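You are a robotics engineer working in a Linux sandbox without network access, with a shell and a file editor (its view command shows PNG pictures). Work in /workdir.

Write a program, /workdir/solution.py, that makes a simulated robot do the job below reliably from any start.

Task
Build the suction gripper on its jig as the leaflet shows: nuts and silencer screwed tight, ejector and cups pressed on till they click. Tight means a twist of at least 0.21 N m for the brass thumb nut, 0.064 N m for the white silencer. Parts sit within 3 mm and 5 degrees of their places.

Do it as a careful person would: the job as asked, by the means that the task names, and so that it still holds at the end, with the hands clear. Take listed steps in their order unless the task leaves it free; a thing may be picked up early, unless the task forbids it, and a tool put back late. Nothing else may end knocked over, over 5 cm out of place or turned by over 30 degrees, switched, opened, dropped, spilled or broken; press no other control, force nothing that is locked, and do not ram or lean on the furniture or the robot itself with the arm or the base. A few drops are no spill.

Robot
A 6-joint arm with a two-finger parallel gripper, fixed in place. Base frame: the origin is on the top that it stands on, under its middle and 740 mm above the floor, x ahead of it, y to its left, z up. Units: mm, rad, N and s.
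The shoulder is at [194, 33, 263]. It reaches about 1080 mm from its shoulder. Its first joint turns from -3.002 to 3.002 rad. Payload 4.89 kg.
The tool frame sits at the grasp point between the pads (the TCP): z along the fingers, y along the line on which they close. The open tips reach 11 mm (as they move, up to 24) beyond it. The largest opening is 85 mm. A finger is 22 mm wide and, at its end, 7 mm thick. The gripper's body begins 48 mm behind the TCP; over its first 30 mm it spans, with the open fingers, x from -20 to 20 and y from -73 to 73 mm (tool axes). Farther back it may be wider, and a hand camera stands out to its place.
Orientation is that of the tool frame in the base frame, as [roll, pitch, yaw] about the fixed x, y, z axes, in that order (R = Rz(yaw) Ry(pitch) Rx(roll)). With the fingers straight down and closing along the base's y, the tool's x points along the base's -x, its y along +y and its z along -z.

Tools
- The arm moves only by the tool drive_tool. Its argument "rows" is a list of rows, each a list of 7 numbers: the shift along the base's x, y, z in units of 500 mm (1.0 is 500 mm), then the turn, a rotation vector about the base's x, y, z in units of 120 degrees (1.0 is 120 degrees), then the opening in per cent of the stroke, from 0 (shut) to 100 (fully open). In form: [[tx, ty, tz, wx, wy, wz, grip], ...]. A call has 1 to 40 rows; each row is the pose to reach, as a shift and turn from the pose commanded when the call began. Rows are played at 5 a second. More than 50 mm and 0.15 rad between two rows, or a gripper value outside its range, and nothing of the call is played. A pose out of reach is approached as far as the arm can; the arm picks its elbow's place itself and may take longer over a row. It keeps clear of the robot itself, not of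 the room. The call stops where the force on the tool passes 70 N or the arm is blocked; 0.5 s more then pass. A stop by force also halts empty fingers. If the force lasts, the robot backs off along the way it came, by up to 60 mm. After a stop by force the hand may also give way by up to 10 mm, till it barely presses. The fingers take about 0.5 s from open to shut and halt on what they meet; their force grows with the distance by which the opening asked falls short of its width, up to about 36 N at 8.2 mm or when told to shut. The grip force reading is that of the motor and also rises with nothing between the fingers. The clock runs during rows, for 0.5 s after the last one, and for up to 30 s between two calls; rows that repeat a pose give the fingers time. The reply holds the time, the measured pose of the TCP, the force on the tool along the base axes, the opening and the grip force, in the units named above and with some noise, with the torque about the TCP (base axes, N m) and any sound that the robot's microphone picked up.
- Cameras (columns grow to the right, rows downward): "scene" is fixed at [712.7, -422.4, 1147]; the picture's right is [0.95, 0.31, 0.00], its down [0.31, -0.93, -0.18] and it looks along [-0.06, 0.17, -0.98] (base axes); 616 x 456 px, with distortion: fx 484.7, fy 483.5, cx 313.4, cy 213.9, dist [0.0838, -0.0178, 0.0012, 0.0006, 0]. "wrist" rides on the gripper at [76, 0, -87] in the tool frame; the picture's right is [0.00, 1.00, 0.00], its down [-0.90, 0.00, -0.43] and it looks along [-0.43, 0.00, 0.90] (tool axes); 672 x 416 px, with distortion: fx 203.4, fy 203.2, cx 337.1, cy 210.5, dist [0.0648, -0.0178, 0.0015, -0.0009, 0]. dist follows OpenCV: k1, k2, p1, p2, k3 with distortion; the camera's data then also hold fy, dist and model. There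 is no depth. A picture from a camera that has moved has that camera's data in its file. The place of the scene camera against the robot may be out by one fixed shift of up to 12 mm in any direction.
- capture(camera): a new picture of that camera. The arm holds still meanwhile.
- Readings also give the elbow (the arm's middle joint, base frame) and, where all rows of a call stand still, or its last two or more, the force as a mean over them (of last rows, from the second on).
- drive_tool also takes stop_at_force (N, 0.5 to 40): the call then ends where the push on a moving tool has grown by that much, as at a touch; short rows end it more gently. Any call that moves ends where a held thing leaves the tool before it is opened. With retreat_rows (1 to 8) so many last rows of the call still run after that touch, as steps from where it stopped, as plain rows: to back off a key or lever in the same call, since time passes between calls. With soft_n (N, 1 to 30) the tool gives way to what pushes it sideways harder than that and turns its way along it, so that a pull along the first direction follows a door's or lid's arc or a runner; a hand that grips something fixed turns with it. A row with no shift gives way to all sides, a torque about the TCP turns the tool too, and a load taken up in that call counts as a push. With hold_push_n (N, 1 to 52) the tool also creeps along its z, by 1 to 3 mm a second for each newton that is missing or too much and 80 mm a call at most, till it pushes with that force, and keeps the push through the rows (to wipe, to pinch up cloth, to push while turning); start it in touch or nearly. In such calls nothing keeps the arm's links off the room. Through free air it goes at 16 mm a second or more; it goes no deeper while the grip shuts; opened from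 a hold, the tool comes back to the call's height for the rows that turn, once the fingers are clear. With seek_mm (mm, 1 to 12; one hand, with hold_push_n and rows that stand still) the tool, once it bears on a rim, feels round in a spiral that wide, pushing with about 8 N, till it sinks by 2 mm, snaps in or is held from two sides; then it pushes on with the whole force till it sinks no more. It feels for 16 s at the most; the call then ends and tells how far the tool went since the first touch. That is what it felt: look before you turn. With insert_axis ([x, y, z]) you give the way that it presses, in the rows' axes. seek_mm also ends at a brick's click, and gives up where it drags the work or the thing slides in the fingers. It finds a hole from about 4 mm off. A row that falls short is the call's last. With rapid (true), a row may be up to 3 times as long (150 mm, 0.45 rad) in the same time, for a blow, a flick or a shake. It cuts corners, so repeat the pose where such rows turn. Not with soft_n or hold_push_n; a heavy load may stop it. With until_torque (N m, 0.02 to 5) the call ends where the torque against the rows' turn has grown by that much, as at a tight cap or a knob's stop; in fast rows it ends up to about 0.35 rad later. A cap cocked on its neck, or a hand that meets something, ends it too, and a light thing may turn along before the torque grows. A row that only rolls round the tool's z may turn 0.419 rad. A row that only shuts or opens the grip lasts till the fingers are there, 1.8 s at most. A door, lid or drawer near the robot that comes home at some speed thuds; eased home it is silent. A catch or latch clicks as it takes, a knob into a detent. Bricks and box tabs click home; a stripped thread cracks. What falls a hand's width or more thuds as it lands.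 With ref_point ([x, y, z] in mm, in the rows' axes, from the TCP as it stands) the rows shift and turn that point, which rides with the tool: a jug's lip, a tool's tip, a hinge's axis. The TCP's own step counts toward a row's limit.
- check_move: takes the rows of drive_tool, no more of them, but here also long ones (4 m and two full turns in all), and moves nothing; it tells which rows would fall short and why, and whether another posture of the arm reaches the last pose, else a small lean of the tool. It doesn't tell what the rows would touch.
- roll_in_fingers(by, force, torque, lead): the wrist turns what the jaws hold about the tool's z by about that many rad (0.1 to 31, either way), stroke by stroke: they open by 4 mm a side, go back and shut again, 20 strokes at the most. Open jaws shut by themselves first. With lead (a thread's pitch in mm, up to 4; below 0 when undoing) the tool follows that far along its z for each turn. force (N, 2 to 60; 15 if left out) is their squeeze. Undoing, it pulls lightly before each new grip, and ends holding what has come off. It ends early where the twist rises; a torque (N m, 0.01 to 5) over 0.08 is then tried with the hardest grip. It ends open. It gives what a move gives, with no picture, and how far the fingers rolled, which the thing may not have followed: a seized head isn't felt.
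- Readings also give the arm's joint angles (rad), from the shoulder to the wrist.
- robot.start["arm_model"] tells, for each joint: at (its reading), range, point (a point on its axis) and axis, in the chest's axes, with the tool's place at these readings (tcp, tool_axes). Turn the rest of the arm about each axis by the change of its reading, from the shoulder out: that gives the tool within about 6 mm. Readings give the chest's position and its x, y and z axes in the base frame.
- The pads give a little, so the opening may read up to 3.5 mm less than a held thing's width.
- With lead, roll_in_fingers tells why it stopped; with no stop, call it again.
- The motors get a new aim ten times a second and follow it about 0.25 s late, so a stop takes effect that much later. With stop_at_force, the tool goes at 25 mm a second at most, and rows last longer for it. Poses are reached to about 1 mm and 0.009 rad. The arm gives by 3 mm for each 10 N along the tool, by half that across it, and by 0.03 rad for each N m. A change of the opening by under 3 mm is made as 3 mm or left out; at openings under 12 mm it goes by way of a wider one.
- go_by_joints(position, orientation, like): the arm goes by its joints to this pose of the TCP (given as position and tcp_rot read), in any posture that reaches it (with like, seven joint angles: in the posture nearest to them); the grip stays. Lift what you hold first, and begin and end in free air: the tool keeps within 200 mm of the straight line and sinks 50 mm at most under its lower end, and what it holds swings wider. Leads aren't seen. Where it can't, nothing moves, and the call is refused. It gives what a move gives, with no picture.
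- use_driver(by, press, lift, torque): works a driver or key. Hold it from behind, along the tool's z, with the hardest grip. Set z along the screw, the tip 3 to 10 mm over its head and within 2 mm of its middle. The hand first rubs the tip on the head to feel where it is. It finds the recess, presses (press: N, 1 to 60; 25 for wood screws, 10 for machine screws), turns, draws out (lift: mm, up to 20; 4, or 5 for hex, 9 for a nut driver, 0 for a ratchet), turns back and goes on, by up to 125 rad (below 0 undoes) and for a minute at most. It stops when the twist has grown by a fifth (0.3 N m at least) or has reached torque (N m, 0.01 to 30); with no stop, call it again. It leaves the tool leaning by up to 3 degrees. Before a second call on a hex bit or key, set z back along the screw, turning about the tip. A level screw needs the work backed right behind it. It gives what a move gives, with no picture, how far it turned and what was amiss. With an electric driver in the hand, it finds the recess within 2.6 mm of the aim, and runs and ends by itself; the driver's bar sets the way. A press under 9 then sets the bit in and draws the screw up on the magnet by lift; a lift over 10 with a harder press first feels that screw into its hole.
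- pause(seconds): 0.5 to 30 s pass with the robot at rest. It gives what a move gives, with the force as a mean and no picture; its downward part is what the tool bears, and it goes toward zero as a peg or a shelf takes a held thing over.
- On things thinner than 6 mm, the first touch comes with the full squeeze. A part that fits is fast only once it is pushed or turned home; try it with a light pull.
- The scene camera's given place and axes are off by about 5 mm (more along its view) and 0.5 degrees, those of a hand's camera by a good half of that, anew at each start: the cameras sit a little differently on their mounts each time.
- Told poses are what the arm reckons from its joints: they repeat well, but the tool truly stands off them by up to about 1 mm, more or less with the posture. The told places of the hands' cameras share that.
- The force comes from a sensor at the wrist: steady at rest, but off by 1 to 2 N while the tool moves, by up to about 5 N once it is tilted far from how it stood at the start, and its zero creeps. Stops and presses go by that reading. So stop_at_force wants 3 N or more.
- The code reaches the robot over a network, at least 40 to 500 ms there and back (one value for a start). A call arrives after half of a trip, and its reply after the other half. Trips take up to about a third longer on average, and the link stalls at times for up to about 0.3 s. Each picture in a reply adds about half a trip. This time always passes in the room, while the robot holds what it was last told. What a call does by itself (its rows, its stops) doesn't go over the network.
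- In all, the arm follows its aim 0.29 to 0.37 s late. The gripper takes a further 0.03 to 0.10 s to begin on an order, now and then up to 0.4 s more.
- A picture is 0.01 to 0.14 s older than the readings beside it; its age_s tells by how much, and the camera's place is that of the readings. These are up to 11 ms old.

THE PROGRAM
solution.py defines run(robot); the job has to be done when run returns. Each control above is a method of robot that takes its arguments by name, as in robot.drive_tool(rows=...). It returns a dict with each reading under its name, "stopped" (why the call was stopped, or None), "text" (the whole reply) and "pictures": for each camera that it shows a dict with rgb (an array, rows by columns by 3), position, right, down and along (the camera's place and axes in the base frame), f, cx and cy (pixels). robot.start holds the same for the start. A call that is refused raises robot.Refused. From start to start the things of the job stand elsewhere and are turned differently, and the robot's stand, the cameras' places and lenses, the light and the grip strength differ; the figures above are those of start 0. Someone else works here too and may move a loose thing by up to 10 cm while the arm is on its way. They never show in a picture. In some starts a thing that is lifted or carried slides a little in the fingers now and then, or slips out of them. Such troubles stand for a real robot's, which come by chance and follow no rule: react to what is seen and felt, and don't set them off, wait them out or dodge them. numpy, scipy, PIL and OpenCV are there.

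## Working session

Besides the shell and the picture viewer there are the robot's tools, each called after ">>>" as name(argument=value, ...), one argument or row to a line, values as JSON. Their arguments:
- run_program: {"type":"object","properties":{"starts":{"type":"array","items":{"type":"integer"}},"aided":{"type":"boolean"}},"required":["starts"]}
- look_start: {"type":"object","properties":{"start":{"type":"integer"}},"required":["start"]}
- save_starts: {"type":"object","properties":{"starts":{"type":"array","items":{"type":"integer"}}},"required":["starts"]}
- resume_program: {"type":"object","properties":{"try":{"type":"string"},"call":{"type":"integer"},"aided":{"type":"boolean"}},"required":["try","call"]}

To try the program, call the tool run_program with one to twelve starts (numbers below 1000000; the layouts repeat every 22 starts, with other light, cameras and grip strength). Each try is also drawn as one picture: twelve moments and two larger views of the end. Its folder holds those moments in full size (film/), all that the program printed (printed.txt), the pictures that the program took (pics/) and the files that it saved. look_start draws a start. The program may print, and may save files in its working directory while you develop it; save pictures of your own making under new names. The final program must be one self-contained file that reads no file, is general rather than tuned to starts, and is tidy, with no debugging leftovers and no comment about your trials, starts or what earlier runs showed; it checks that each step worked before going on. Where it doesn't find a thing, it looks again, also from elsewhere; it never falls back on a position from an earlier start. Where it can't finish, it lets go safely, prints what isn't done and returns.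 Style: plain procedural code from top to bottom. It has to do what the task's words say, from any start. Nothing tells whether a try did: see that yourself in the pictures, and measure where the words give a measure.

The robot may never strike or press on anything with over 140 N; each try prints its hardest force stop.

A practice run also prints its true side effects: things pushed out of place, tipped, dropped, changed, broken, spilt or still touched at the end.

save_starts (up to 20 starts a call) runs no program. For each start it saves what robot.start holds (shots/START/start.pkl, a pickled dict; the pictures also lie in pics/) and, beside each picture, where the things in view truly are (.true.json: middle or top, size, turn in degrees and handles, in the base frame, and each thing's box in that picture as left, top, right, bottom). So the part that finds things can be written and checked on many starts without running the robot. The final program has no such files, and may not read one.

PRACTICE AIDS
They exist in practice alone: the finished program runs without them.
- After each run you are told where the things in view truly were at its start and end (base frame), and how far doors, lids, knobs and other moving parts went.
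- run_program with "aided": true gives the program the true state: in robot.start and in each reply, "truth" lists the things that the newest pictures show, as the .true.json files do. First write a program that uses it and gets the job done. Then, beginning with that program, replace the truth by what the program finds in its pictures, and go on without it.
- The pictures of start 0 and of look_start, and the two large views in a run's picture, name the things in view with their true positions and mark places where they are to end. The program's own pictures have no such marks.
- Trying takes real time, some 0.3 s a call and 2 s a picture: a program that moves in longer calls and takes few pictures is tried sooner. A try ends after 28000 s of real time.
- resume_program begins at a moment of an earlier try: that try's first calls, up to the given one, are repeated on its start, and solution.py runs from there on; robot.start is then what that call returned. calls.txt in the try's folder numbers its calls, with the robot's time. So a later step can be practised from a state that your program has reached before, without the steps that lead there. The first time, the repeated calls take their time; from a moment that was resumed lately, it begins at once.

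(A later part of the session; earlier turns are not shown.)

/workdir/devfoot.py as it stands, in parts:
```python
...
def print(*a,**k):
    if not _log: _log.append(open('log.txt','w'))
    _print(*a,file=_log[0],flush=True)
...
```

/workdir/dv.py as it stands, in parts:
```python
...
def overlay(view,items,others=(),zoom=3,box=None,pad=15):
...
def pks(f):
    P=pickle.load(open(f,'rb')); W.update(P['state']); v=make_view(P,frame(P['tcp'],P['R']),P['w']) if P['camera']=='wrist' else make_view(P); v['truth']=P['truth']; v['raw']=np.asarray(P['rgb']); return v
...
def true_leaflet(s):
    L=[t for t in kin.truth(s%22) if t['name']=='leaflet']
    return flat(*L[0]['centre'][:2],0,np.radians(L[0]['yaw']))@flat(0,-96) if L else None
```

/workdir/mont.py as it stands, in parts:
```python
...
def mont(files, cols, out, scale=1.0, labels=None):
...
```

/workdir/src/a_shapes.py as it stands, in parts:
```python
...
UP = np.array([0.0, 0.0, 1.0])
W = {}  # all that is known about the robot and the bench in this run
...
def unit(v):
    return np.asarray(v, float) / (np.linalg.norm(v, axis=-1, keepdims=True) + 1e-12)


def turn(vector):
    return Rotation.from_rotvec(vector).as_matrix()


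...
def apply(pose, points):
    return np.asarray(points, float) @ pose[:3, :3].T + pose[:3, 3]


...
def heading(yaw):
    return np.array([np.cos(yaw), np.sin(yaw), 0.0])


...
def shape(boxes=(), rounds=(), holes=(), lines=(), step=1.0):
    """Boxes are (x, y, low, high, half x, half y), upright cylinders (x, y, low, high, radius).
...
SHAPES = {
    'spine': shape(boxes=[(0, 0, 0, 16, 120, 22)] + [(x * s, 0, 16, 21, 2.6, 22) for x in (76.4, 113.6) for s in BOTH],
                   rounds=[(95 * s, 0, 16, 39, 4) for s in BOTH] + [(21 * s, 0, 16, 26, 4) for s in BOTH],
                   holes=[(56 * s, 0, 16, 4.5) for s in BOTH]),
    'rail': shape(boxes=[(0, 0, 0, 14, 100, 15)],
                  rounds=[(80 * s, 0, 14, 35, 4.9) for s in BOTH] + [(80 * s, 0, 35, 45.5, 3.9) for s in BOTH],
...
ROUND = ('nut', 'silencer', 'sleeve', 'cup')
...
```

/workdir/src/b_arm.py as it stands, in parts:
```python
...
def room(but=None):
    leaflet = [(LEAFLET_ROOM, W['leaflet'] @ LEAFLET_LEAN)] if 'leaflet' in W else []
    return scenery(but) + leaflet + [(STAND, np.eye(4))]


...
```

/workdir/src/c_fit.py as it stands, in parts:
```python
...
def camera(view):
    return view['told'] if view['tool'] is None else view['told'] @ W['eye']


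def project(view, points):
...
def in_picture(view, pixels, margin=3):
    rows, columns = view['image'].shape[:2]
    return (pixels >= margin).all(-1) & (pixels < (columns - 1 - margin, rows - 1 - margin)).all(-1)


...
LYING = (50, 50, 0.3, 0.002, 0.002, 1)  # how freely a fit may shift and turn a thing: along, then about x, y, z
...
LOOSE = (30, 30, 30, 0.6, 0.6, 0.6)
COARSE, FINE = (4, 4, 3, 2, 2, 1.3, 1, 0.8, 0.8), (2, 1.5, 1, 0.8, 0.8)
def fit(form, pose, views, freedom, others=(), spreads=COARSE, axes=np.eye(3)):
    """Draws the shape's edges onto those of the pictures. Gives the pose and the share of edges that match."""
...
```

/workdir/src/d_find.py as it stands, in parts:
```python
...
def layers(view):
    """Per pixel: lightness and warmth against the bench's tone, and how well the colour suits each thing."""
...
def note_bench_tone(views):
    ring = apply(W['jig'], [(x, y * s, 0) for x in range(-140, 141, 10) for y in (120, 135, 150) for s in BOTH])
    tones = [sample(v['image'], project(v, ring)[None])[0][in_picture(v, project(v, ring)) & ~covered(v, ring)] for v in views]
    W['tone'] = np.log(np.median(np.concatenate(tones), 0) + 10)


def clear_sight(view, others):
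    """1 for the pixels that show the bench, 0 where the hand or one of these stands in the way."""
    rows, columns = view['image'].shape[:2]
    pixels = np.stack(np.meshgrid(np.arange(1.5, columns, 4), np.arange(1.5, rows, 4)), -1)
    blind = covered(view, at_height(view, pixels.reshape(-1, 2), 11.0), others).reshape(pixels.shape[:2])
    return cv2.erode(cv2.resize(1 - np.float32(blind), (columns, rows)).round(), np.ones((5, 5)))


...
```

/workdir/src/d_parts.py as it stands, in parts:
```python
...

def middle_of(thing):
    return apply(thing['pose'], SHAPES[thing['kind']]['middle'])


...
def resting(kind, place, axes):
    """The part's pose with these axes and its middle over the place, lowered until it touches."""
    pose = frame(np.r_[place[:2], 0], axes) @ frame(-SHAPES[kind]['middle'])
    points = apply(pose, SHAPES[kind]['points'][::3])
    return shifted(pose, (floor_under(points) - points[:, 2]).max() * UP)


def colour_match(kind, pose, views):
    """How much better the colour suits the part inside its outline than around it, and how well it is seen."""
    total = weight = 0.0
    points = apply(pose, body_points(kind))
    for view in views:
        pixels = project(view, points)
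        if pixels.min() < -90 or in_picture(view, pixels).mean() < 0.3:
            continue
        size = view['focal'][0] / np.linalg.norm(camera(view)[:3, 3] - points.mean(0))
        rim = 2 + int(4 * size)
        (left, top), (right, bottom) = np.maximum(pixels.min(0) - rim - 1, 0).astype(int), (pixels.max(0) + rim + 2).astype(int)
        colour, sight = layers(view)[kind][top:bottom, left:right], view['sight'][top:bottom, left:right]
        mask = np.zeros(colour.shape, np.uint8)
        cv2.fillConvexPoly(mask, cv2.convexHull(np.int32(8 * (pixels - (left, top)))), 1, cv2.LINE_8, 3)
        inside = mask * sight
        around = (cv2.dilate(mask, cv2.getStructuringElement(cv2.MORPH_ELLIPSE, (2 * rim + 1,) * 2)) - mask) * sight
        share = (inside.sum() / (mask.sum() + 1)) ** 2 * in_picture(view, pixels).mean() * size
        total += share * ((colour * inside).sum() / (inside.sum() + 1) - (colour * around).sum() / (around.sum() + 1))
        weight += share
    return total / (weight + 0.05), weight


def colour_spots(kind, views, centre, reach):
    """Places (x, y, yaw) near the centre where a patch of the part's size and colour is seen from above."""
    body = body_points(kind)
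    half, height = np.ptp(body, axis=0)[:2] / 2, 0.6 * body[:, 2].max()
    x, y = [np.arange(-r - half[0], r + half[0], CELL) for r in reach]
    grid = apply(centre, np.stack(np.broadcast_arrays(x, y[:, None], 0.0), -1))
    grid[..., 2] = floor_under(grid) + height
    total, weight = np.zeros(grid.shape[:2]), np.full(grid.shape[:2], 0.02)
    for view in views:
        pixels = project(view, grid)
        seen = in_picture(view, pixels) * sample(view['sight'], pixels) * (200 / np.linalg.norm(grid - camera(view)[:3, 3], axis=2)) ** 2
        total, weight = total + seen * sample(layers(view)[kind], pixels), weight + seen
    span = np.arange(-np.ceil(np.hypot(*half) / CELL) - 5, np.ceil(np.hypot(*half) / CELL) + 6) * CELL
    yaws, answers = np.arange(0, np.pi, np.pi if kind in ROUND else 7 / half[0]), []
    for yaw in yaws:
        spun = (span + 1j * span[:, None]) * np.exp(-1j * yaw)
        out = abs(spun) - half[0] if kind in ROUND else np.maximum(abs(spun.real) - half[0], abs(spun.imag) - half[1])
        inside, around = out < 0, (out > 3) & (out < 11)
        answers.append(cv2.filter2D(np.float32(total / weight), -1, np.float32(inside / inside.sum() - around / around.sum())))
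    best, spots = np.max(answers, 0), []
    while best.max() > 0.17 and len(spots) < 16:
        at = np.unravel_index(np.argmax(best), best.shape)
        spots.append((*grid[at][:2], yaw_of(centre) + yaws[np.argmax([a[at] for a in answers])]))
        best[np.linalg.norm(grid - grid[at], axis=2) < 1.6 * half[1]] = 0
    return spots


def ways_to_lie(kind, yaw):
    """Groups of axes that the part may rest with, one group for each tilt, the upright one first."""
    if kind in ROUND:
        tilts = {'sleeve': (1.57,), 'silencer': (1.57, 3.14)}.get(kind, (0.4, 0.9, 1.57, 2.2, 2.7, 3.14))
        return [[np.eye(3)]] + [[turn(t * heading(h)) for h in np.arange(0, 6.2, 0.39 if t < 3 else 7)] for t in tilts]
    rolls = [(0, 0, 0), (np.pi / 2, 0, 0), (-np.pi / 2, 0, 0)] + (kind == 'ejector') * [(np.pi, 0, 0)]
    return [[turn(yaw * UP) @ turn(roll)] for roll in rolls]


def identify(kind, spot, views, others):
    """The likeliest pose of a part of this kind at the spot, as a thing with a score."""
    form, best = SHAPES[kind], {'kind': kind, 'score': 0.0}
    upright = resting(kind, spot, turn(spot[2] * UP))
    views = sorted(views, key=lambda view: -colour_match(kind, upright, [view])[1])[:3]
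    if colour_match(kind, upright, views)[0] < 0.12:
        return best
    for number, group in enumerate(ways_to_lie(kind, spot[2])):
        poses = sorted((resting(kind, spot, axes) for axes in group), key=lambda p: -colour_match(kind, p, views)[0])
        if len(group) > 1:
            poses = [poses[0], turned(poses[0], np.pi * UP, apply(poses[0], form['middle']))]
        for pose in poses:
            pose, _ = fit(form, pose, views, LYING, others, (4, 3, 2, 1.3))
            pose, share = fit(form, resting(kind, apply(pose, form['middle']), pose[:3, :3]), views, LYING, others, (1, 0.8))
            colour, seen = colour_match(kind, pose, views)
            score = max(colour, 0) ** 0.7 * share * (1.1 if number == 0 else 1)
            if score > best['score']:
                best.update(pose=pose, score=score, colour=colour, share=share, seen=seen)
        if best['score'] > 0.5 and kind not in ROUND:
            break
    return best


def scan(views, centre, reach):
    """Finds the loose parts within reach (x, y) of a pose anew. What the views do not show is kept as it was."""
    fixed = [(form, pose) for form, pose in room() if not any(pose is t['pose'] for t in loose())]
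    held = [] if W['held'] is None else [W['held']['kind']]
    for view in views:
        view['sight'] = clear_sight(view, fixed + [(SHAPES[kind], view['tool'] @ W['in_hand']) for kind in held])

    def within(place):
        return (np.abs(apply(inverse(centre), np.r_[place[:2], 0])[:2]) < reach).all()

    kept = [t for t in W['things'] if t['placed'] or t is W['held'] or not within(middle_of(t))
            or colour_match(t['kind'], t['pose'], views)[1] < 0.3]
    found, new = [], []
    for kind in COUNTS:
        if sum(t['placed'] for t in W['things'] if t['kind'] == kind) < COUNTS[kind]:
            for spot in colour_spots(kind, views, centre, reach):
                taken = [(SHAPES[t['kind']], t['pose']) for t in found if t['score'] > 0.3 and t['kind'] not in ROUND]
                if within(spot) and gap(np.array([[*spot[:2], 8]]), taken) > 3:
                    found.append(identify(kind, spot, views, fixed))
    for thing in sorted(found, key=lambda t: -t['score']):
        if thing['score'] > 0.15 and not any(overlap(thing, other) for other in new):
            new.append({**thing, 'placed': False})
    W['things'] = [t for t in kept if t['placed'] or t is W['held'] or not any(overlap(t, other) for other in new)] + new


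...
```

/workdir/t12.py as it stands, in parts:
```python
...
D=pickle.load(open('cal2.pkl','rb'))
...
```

```bash
cd /workdir; python3 - <<'E'
s=open('src/d_parts.py').read()
a=s.index('BODY = '); b=s.index('def middle_of')
s=s[:a]+'''BODIES = {kind: [shape(boxes=SHAPES[kind]['boxes'][:1], step=4)['points']] for kind in ('spine', 'rail', 'ejector')}
BODIES.update({kind: [shape(rounds=SHAPES[kind]['rounds'][a:b], step=3)['points'] for a, b in pieces] for kind, pieces in (
    ('nut', [(1, 2)]), ('silencer', [(0, 1), (1, 3)]), ('sleeve', [(0, 1)]), ('cup', [(0, 1), (1, 4)]))})
TILTS = {'nut': (0.3, 0.81, 1.57, 2.85, np.pi), 'silencer': (np.pi / 2, np.pi), 'sleeve': (0.4, np.pi / 2),
         'cup': (0.45, 0.94, 1.57, 2.2, 2.65, np.pi)}
CELL = 2.5


def body_points(kind):
    """Points around the bulging pieces of a part that have its own colour."""
    return np.concatenate(BODIES[kind])


'''+s[b:]
a=s.index('def colour_match'); b=s.index('def colour_spots')
s=s[:a]+'''def colour_match(kind, pose, views):
    """How much better the colour suits the part inside its outline than around it, how well the part is seen,
    and the level shift that would centre it on the patch of colour."""
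    total, weight, shift = 0.0, 0.0, np.zeros(3)
    points = apply(pose, body_points(kind))
    middle, splits = points.mean(0), np.cumsum([len(piece) for piece in BODIES[kind]])[:-1]
    for view in views:
        pixels = project(view, np.concatenate([points, [middle, middle + (1, 0, 0), middle + (0, 1, 0)]]))
        pixels, rates, framed = pixels[:-3], (pixels[-2:] - pixels[-3]).T, in_picture(view, pixels).mean()
        if pixels.min() < -90 or framed < 0.3:
            continue
        size = view['focal'][0] / np.linalg.norm(camera(view)[:3, 3] - middle)
        rim = 2 + int(4 * size)
        (left, top), (right, bottom) = np.maximum(pixels.min(0) - rim - 1, 0).astype(int), (pixels.max(0) + rim + 2).astype(int)
        colour, sight = layers(view)[kind][top:bottom, left:right], view['sight'][top:bottom, left:right]
        mask = np.zeros(colour.shape, np.uint8)
        for piece in np.split(pixels - (left, top), splits):
            cv2.fillConvexPoly(mask, cv2.convexHull(np.int32(8 * piece)), 1, cv2.LINE_8, 3)
        inside = mask * sight
        around = (cv2.dilate(mask, cv2.getStructuringElement(cv2.MORPH_ELLIPSE, (2 * rim + 1,) * 2)) - mask) * sight
        share = (inside.sum() / (mask.sum() + 1) * framed) ** 2 * size * -unit(middle - camera(view)[:3, 3])[2]
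        total += share * ((colour * inside).sum() / (inside.sum() + 1) - (colour * around).sum() / (around.sum() + 1))
        weight += share
        patch, own = cv2.moments(colour * (inside + around)), cv2.moments(inside)
        if min(patch['m00'], own['m00']) > 3:
            off = [patch[m] / patch['m00'] - own[m] / own['m00'] for m in ('m10', 'm01')]
            shift[:2] += share * np.clip(np.linalg.lstsq(rates, off)[0], -8, 8)
    return total / (weight + 0.05), weight, shift / (weight + 0.05)


'''+s[b:]
a=s.index('def ways_to_lie'); b=s.index('def scan')
s=s[:a]+'''def ways_to_lie(kind, yaw):
    """Groups of axes that the part may rest with, one group for each tilt, the upright one first."""
    if kind in ROUND:
        return [[np.eye(3)]] + [[turn(t * heading(h)) for h in np.arange(0, 6.2, 0.39 if t < 3 else 7)] for t in TILTS[kind]]
    rolls = [(0, 0, 0), (np.pi / 2, 0, 0), (-np.pi / 2, 0, 0)] + (kind == 'ejector') * [(np.pi, 0, 0)]
    return [[turn(yaw * UP) @ turn(roll)] for roll in rolls]


def rated(kind, pose, share, views, bonus=1.0):
    colour, seen, _ = colour_match(kind, pose, views)
    return {'kind': kind, 'pose': pose, 'score': bonus * max(colour, 0) * share ** 0.6, 'colour': colour, 'share': share,
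            'seen': seen, 'placed': False}


def identify(kind, spot, views, others):
    """The likeliest pose of a part of this kind at the spot, as a thing with a score."""
    form, upright, tried = SHAPES[kind], resting(kind, spot, turn(spot[2] * UP)), []
    views = sorted(views, key=lambda view: -colour_match(kind, upright, [view])[1])[:3]

    def centred(pose):
        return resting(kind, apply(pose, form['middle']) + colour_match(kind, pose, views)[2], pose[:3, :3])

    for group in ways_to_lie(kind, spot[2]):
        place = apply(centred(centred(resting(kind, spot, group[0]))), form['middle'])
        poses = sorted((resting(kind, place, axes) for axes in group), key=lambda p: -colour_match(kind, p, views)[0])
        poses = [centred(centred(pose)) for pose in poses[:4]]
        tried += sorted(((colour_match(kind, pose, views)[0], pose) for pose in poses), key=lambda pair: -pair[0])[:2]
        if tried[0][0] < 0.1:
            break
    things = []
    for _, pose in tried[:1] + sorted(tried[1:], key=lambda pair: -pair[0])[:5 * (tried[0][0] > 0.1)]:
        pose, _ = fit(form, pose, views, LYING, others, (3, 2, 2, 1.3))
        pose, share = fit(form, resting(kind, apply(pose, form['middle']), pose[:3, :3]), views, LYING, others, (1, 0.8))
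        things.append(rated(kind, pose, share, views, 1.0 if things else 1.06))
    things.sort(key=lambda t: -t['score'])
    if sum(colour_match(kind, things[0]['pose'], [view])[1] > 0.6 for view in views) > 1:
        things += [rated(kind, *fit(form, t['pose'], views, LOOSE, others, (3, 2, 2) + FINE), views, 0.92) for t in things[:3]]
    return max(things, key=lambda t: t['score'])


'''+s[b:]
s=s.replace("new.append({**thing, 'placed': False})","new.append(thing)")
open('src/d_parts.py','w').write(s)
E
python3 t12.py
```

```text
8.3 s 0 | 15 | median 0.72 | silencer(859,-5) 0.38=0.65*0.41 T90 true T90 e3.1 1.0
7.7 s 7 | 15 | median 0.65 | silencer(1079,5) 0.38=0.71*0.36 T90 true T90 e0.8 0.1 | cup(767,-199) 0.34=0.80*0.24 T152 true T152 e8.3 0.9
8.0 s 9 | 15 | median 0.69
11.7 s 12 | 14 | median 0.71 | ejector(36,-239) 0.49=0.70*0.50 T0 true T0 e2.5 1.0 | FALSE spine(195,-502) 0.22=0.50*0.23 T0 | MISS spine[ 208. -485.   20.]
10.2 s 18 | 14 | median 0.73 | cup(693,-151) 0.28=0.75*0.22 T52 true T54 e2.9 1.0 | MISS silencer[ 979. -190.   19.]
9.3 s 20 | 15 | median 0.72 | spine(408,-300) 0.36=0.55*0.45 T0 true T0 e5.3 1.0 | ejector(495,-318) 0.21=0.43*0.26 T0 true T0 e9.7 1.0 | silencer(857,29) 0.20=0.43*0.28 T90 true T90 e9.3 -0.1
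8.1 s 23 | 15 | median 0.69 | spine(250,-500) 0.36=0.66*0.33 T0 true T0 e7.7 1.0 | silencer(763,-250) 0.31=0.60*0.32 T90 true T90 e5.9 -1.0 | FALSE spine(1040,-619) 0.21=0.32*0.48 T90
7.9 s 36 | 15 | median 0.61
```

```bash
cd /workdir; python3 - <<'E'
s=open('src/d_parts.py').read()
s=s.replace("""        return resting(kind, apply(pose, form['middle']) + colour_match(kind, pose, views)[2], pose[:3, :3])""","""        shift = colour_match(kind, pose, views)[2] if form['half'].max() < 50 else 0
        return resting(kind, apply(pose, form['middle']) + shift, pose[:3, :3])""")
open('src/d_parts.py','w').write(s)
E
cat > t16.py <<'E'
from t12 import *
ims=[]
for s,kind,c in ((20,'silencer',(848,32)),(23,'silencer',(768,-253)),(18,'silencer',(979,-190)),(7,'cup',(764,-207)),(18,'cup',(695,-153)),(20,'ejector',(490,-310))):
    F=sorted(glob.glob(f'runs/023_start{s}/v*.pkl')); V=[pks(x) for x in F][1:10]
    W['jig'],W['eye'],W['board']=D[s]; W['leaflet']=true_leaflet(s); W['things']=[]; note_bench_tone(V[:3])
    for v in V: v['sight']=clear_sight(v,room())
    t=identify(kind,(*c,0.8),V,room()); print({k:v for k,v in t.items() if k!='pose'})
    V=sorted(V,key=lambda v:-colour_match(kind,t['pose'],[v])[1])[:3]; print([round(float(colour_match(kind,t['pose'],[v])[1]),2) for v in V])
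    for v in V: ims.append(overlay(v,[(SHAPES[kind],t['pose'])],zoom=230))
mont(ims,6,'v/a.png')
E
python3 t16.py
```

```text
{'kind': 'silencer', 'score': np.float64(0.2373465663536969), 'colour': np.float64(0.4783672537810524), 'share': 0.3109585607360316, 'seen': np.float64(0.5497481163956944), 'placed': False}
[0.28, 0.27, 0.0]
{'kind': 'silencer', 'score': np.float64(0.4334283005975671), 'colour': np.float64(0.7081712069282153), 'share': 0.4411961018693274, 'seen': np.float64(1.3685026398015685), 'placed': False}
[0.64, 0.53, 0.37]
{'kind': 'silencer', 'score': np.float64(0.10017664194402177), 'colour': np.float64(0.17433310228664417), 'share': 0.39717114125813924, 'seen': np.float64(0.9407128280919369), 'placed': False}
[0.37, 0.33, 0.23]
{'kind': 'cup', 'score': np.float64(0.3235458330200788), 'colour': np.float64(0.8110291249737437), 'share': 0.24841961728880302, 'seen': np.float64(1.7672177956058095), 'placed': False}
[0.71, 0.68, 0.37]
{'kind': 'cup', 'score': np.float64(0.6653696327723378), 'colour': np.float64(0.8440763582577014), 'share': 0.6726700105673306, 'seen': np.float64(1.8443134860942556), 'placed': False}
[0.65, 0.62, 0.58]
{'kind': 'ejector', 'score': np.float64(0.4936548963102483), 'colour': np.float64(0.634569862165424), 'share': 0.6580213899975254, 'seen': np.float64(0.5885686374738143), 'placed': False}
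[0.24, 0.22, 0.13]
```

View /workdir/v/a.png

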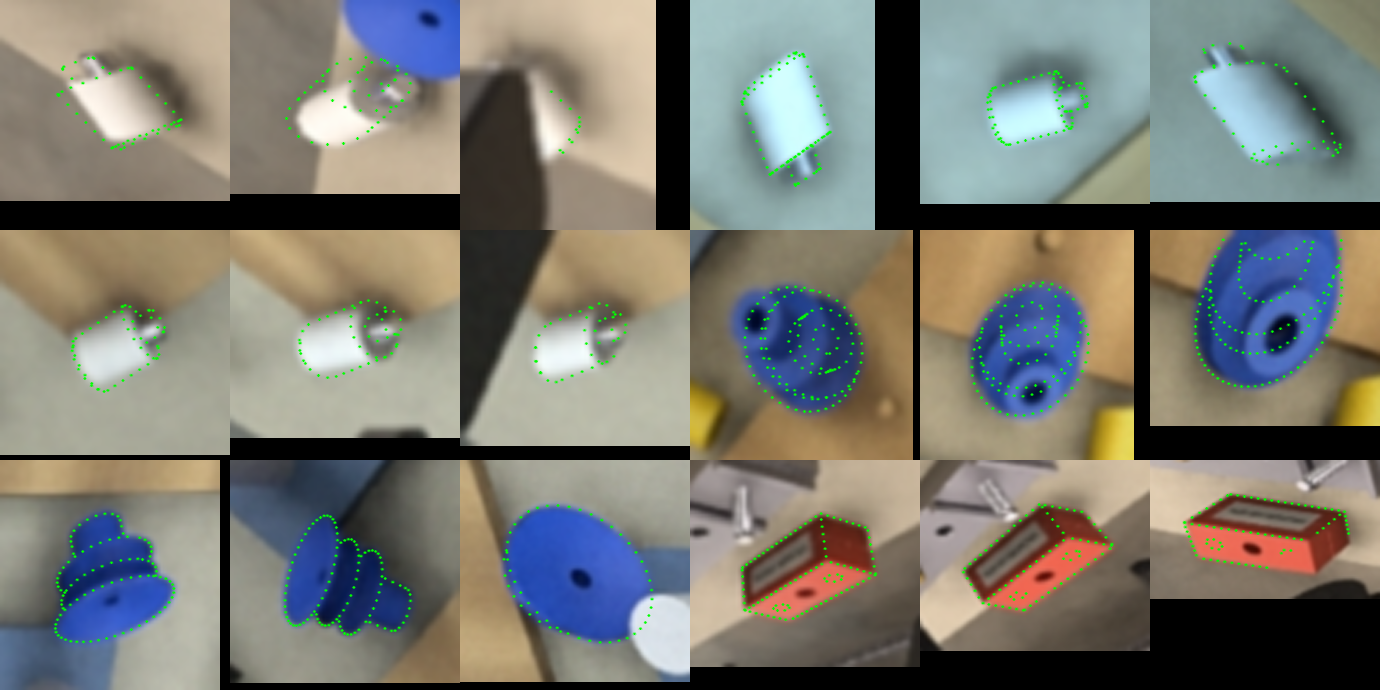

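```bash
cd /workdir && ls && wc -l src/* && cat src/a_shapes.py
```

```text
cal.pkl
cal2.pkl
devfoot.py
devlib.py
dv.py
e1.py
e2.py
e3.py
geo.py
h4.npy
kin.py
m1.py
m2.py
m3.py
m4.py
m5.py
m6.py
m7.py
mk.sh
mock0.py
mont.py
pics
runs
shots
solution.py
src
start0
t1.py
t10.py
t11.py
t12.py
t13.py
t14.py
t15.py
t16.py
t2.py
t3.py
t4.py
t5.py
t6.py
t7.py
t8.py
t9.py
tab.py
tones.pkl
v
x1.py
x2.py
x3.py
x4.py
x5.py
x6.py
x7.py
  217 src/a_shapes.py
  212 src/b_arm.py
  123 src/c_fit.py
  127 src/d_find.py
  169 src/d_parts.py
   51 src/e_grip.py
  899 total
"""Builds the suction gripper on its jig.

Lengths are in mm and poses are 4x4 matrices. Every part is found by fitting the edges of its shape to
the hand camera's pictures, picked with a grip that is checked against the room, measured again in the
fingers, and then set, pressed or screwed into its place.
"""
import cv2
import numpy as np
from scipy.optimize import least_squares
from scipy.spatial.transform import Rotation

UP = np.array([0.0, 0.0, 1.0])
W = {}  # all that is known about the robot and the bench in this run


# ---------------------------------------------------------------- geometry

def unit(v):
    return np.asarray(v, float) / (np.linalg.norm(v, axis=-1, keepdims=True) + 1e-12)


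def turn(vector):
    return Rotation.from_rotvec(vector).as_matrix()


def turn_of(matrix):
    return Rotation.from_matrix(matrix).as_rotvec()


def frame(origin=(0, 0, 0), axes=None):
    pose = np.eye(4)
    pose[:3, 3] = origin
    if axes is not None:
        pose[:3, :3] = axes
    return pose


def flat(x, y, z=0.0, yaw=0.0):
    return frame((x, y, z), turn(yaw * UP))


def inverse(pose):
    return frame(-pose[:3, :3].T @ pose[:3, 3], pose[:3, :3].T)


def apply(pose, points):
    return np.asarray(points, float) @ pose[:3, :3].T + pose[:3, 3]


def shifted(pose, by):
    return frame(pose[:3, 3] + by, pose[:3, :3])


def turned(pose, vector, pivot):
    spin = turn(vector)
    return frame(pivot + spin @ (pose[:3, 3] - pivot), spin @ pose[:3, :3])


def yaw_of(pose):
    return np.arctan2(pose[1, 0], pose[0, 0])


def tilt_of(pose):
    return angle_between(pose[:3, 2], UP)


def heading(yaw):
    return np.array([np.cos(yaw), np.sin(yaw), 0.0])


def angle_between(a, b):
    return float(np.arccos(np.clip(unit(a) @ unit(b), -1, 1)))


def swing(a, b):
    """The shortest turn that takes direction a to direction b."""
    axis = np.cross(a, b)
    if np.linalg.norm(axis) < 1e-9:
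        axis = np.cross(a, [0.6, 0.8, 0.0])
    return unit(axis) * angle_between(a, b)


def tool_axes(yaw, lean=0.0):
    """Fingers down, the camera's side toward yaw; a positive lean points the fingers to that side."""
    x = np.cos(lean) * heading(yaw) + np.sin(lean) * UP
    z = np.sin(lean) * heading(yaw) - np.cos(lean) * UP
    return np.stack([x, np.cross(z, x), z], 1)


# ---------------------------------------------------------------- shapes

def shape(boxes=(), rounds=(), holes=(), lines=(), step=1.0):
    """Boxes are (x, y, low, high, half x, half y), upright cylinders (x, y, low, high, radius).

    Holes (x, y, z, radius) and lines (from, to) only add edges.
    """
    boxes, rounds = np.array(boxes, float).reshape(-1, 6), np.array(rounds, float).reshape(-1, 5)
    lines, circles = list(lines), list(holes)
    for x, y, low, high, hx, hy in boxes:
        corners = [(x - hx, y - hy), (x + hx, y - hy), (x + hx, y + hy), (x - hx, y + hy)]
        for a, b in zip(corners, corners[1:] + corners[:1]):
            lines += [((*a, low), (*b, low)), ((*a, high), (*b, high)), ((*a, low), (*a, high))]
    for x, y, low, high, r in rounds:
        circles += [(x, y, low, r), (x, y, high, r)] if high - low > 1 else [(x, y, (low + high) / 2, r)]
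    points, tangents = [np.zeros((0, 3))], [np.zeros((0, 3))]
    for a, b in np.array(lines, float):
        count = max(1, int(np.linalg.norm(b - a) / step))
        points.append(a + (b - a) * ((np.arange(count) + 0.5) / count)[:, None])
        tangents.append(np.tile(unit(b - a), (count, 1)))
    for x, y, z, r in circles:
        t = np.linspace(0, 2 * np.pi, max(8, int(2 * np.pi * r / step)), endpoint=False)
        points.append(np.stack([x + r * np.cos(t), y + r * np.sin(t), z + 0 * t], 1))
        tangents.append(np.stack([-np.sin(t), np.cos(t), 0 * t], 1))
    low = np.concatenate([np.c_[boxes[:, :2] - boxes[:, 4:], boxes[:, 2]], np.c_[rounds[:, :2] - rounds[:, 4:], rounds[:, 2]]])
    high = np.concatenate([np.c_[boxes[:, :2] + boxes[:, 4:], boxes[:, 3]], np.c_[rounds[:, :2] + rounds[:, 4:], rounds[:, 3]]])
    return {'boxes': boxes, 'rounds': rounds, 'points': np.concatenate(points), 'tangents': np.concatenate(tangents),
            'step': step, 'middle': (low.min(0) + high.max(0)) / 2, 'half': (high.max(0) - low.min(0)) / 2}


BOTH = (-1, 1)
JIG = shape(boxes=[(0, 0, 0, 10, 125, 105)] + [(78 * s, 0, 10, 40, 34, 20) for s in BOTH],
            rounds=[(0, 0, 10, 40, 31.5)] + [(56 * s, 0, 40, 50, 4) for s in BOTH]
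            + [(95 * s, 80 * t, 10, 56, 11) for s in BOTH for t in BOTH]
            + [(55 * s, 88 * t, 10, 13, 5) for s in BOTH for t in BOTH])
BOARD = shape(boxes=[(0, 0, 0, 8, 135, 110)],
              rounds=[(x, y, 8, 16, 3) for x in (-105, -35, 35, 105) for y in (0, 70)] + [(35, -70, 8, 16, 9.5)])
STAND = shape(boxes=[(0, -30, 0, 100, 143, 178)], rounds=[(60, 0, 100, 330, 76), (-95, -160, 100, 900, 54)], step=20.0)
LEAFLET = shape(boxes=[(0, 2, 0, 303, 210, 2)])  # its frame stands on the lower edge of the face and leans with it
LEAFLET_ROOM = shape(boxes=[(0, 25, 0, 300, 213, 27)], step=20.0)
LEAFLET_LEAN = frame((0, 0, 2), turn((-0.525, 0, 0)))
SHAPES = {
    'spine': shape(boxes=[(0, 0, 0, 16, 120, 22)] + [(x * s, 0, 16, 21, 2.6, 22) for x in (76.4, 113.6) for s in BOTH],
                   rounds=[(95 * s, 0, 16, 39, 4) for s in BOTH] + [(21 * s, 0, 16, 26, 4) for s in BOTH],
                   holes=[(56 * s, 0, 16, 4.5) for s in BOTH]),
    'rail': shape(boxes=[(0, 0, 0, 14, 100, 15)],
                  rounds=[(80 * s, 0, 14, 35, 4.9) for s in BOTH] + [(80 * s, 0, 35, 45.5, 3.9) for s in BOTH],
                  holes=[(0, 0, 14, 4.7)]),
    'ejector': shape(boxes=[(0, 0, 0, 26, 34, 15)], holes=[(0, 0, 26, 5), (-21, 0, 0, 4.3), (21, 0, 0, 4.3)]),
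    'nut': shape(rounds=[(0, 0, 0, 5, 9), (0, 0, 5, 16, 14.8)], holes=[(0, 0, 16, 4.2), (0, 0, 0, 4.2)]),
    'silencer': shape(rounds=[(0, 0, 0, 8, 4.6), (0, 0, 8, 32.3, 11), (0, 0, 33.7, 34.2, 9.3)]),
    'sleeve': shape(rounds=[(0, 0, 0, 22, 10.5)], holes=[(0, 0, 22, 5.5), (0, 0, 0, 5.5)]),
    'cup': shape(rounds=[(0, 0, 0, 15, 8.7), (0, 0, 15, 15.5, 16.2), (0, 0, 23.5, 24, 16.2), (0, 0, 32.7, 33.2, 20)],
                 holes=[(0, 0, 0, 4)]),
}
ROUND = ('nut', 'silencer', 'sleeve', 'cup')
COUNTS = {'spine': 1, 'rail': 2, 'nut': 2, 'ejector': 1, 'silencer': 1, 'sleeve': 4, 'cup': 4}


def tip_reach(opening):
    """How far the finger tips stand out beyond the tool's point at this opening."""
    return np.sqrt(57.15 ** 2 - (opening / 2 - 6) ** 2) - 32.8


def hand_shape(opening, with_camera=True):
    tip, pad = tip_reach(opening), opening / 2
    boxes = [(0, 0, -80, -48, 20, 40)] + with_camera * [(80, 0, -118, -90, 18, 14), (50, 0, -126, -104, 20, 7)]
    for s in BOTH:
        outer = max(pad + 31, 66)
        boxes += [(0, s * (pad + 3.7), tip - 38, tip, 11, 3.7), (0, s * (pad + 10), tip - 46, tip - 5.5, 8, 3.5),
                  (0, s * (pad + 15), tip - 58, tip - 43, 17, 16), (0, s * (outer + 8) / 2, -98, tip - 58, 19.5, (outer - 8) / 2)]
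    return shape(boxes, [(0, 0, -200, -78, 38)], step=5.0)


def distance(form, points):
    """The signed distance of points, given in the shape's own frame, from the shape."""
    p = points[..., None, :]
    best = np.full(points.shape[:-1], 1e6)
    for rows in (form['boxes'], form['rounds']):
        if len(rows):
            side = p[..., :2] - rows[:, :2]
            side = np.abs(side) - rows[:, 4:] if rows.shape[1] == 6 else np.linalg.norm(side, axis=-1, keepdims=True) - rows[:, 4:]
            out = np.concatenate([side, np.maximum(rows[:, 2] - p[..., 2], p[..., 2] - rows[:, 3])[..., None]], -1)
            best = np.minimum(best, (np.linalg.norm(np.maximum(out, 0), axis=-1) + np.minimum(out.max(-1), 0)).min(-1))
    return best


def hidden(form, points, eye, grow=-0.2):
    """Whether the shape lies between each point and the eye, all in the shape's own frame."""
    p, d = points[:, None, :], (eye - points)[:, None, :] + 1e-7
    hit = np.zeros(len(points), bool)
    for rows in (form['boxes'], form['rounds']):
        if not len(rows):
            continue
        a, b = (rows[:, 2] - grow - p[..., 2]) / d[..., 2], (rows[:, 3] + grow - p[..., 2]) / d[..., 2]
        first, last = np.maximum(np.minimum(a, b), 0), np.minimum(np.maximum(a, b), 1)
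        side, size = p[..., :2] - rows[:, :2], rows[:, 4:] + grow
        if rows.shape[1] == 6:
            a, b = (-size - side) / d[..., :2], (size - side) / d[..., :2]
            enter, leave = np.minimum(a, b).max(-1), np.maximum(a, b).min(-1)
        else:
            dd = (d[..., :2] ** 2).sum(-1)
            near = -(side * d[..., :2]).sum(-1) / dd
            room = near ** 2 - ((side ** 2).sum(-1) - size[:, 0] ** 2) / dd
            half = np.sign(room) * np.sqrt(np.abs(room))
            enter, leave = near - half, near + half
        hit |= (np.maximum(first, enter) < np.minimum(last, leave)).any(1)
    return hit


def outline(form, eye, spacing):
    """Points and tangents of the edges that the eye sees, about one for each spacing, in the shape's frame."""
    points, tangents = [form['points']], [form['tangents']]
    for x, y, low, high, r in form['rounds']:
        side = np.array([eye[0] - x, eye[1] - y])
        far = np.linalg.norm(side)
        if far > 1.5 * r and high - low > 1:
            z = np.arange(low + 0.5, high, form['step'])
            for s in BOTH:
                rim = (x, y) + r * heading(np.arctan2(side[1], side[0]) + s * np.arccos(r / far))[:2]
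                points.append(np.c_[np.tile(rim, (len(z), 1)), z])
                tangents.append(np.tile(UP, (len(z), 1)))
    every = max(1, int(round(spacing / form['step'])))
    points, tangents = np.concatenate(points)[::every], np.concatenate(tangents)[::every]
    seen = ~hidden(form, points, eye)
    return points[seen], tangents[seen]
```

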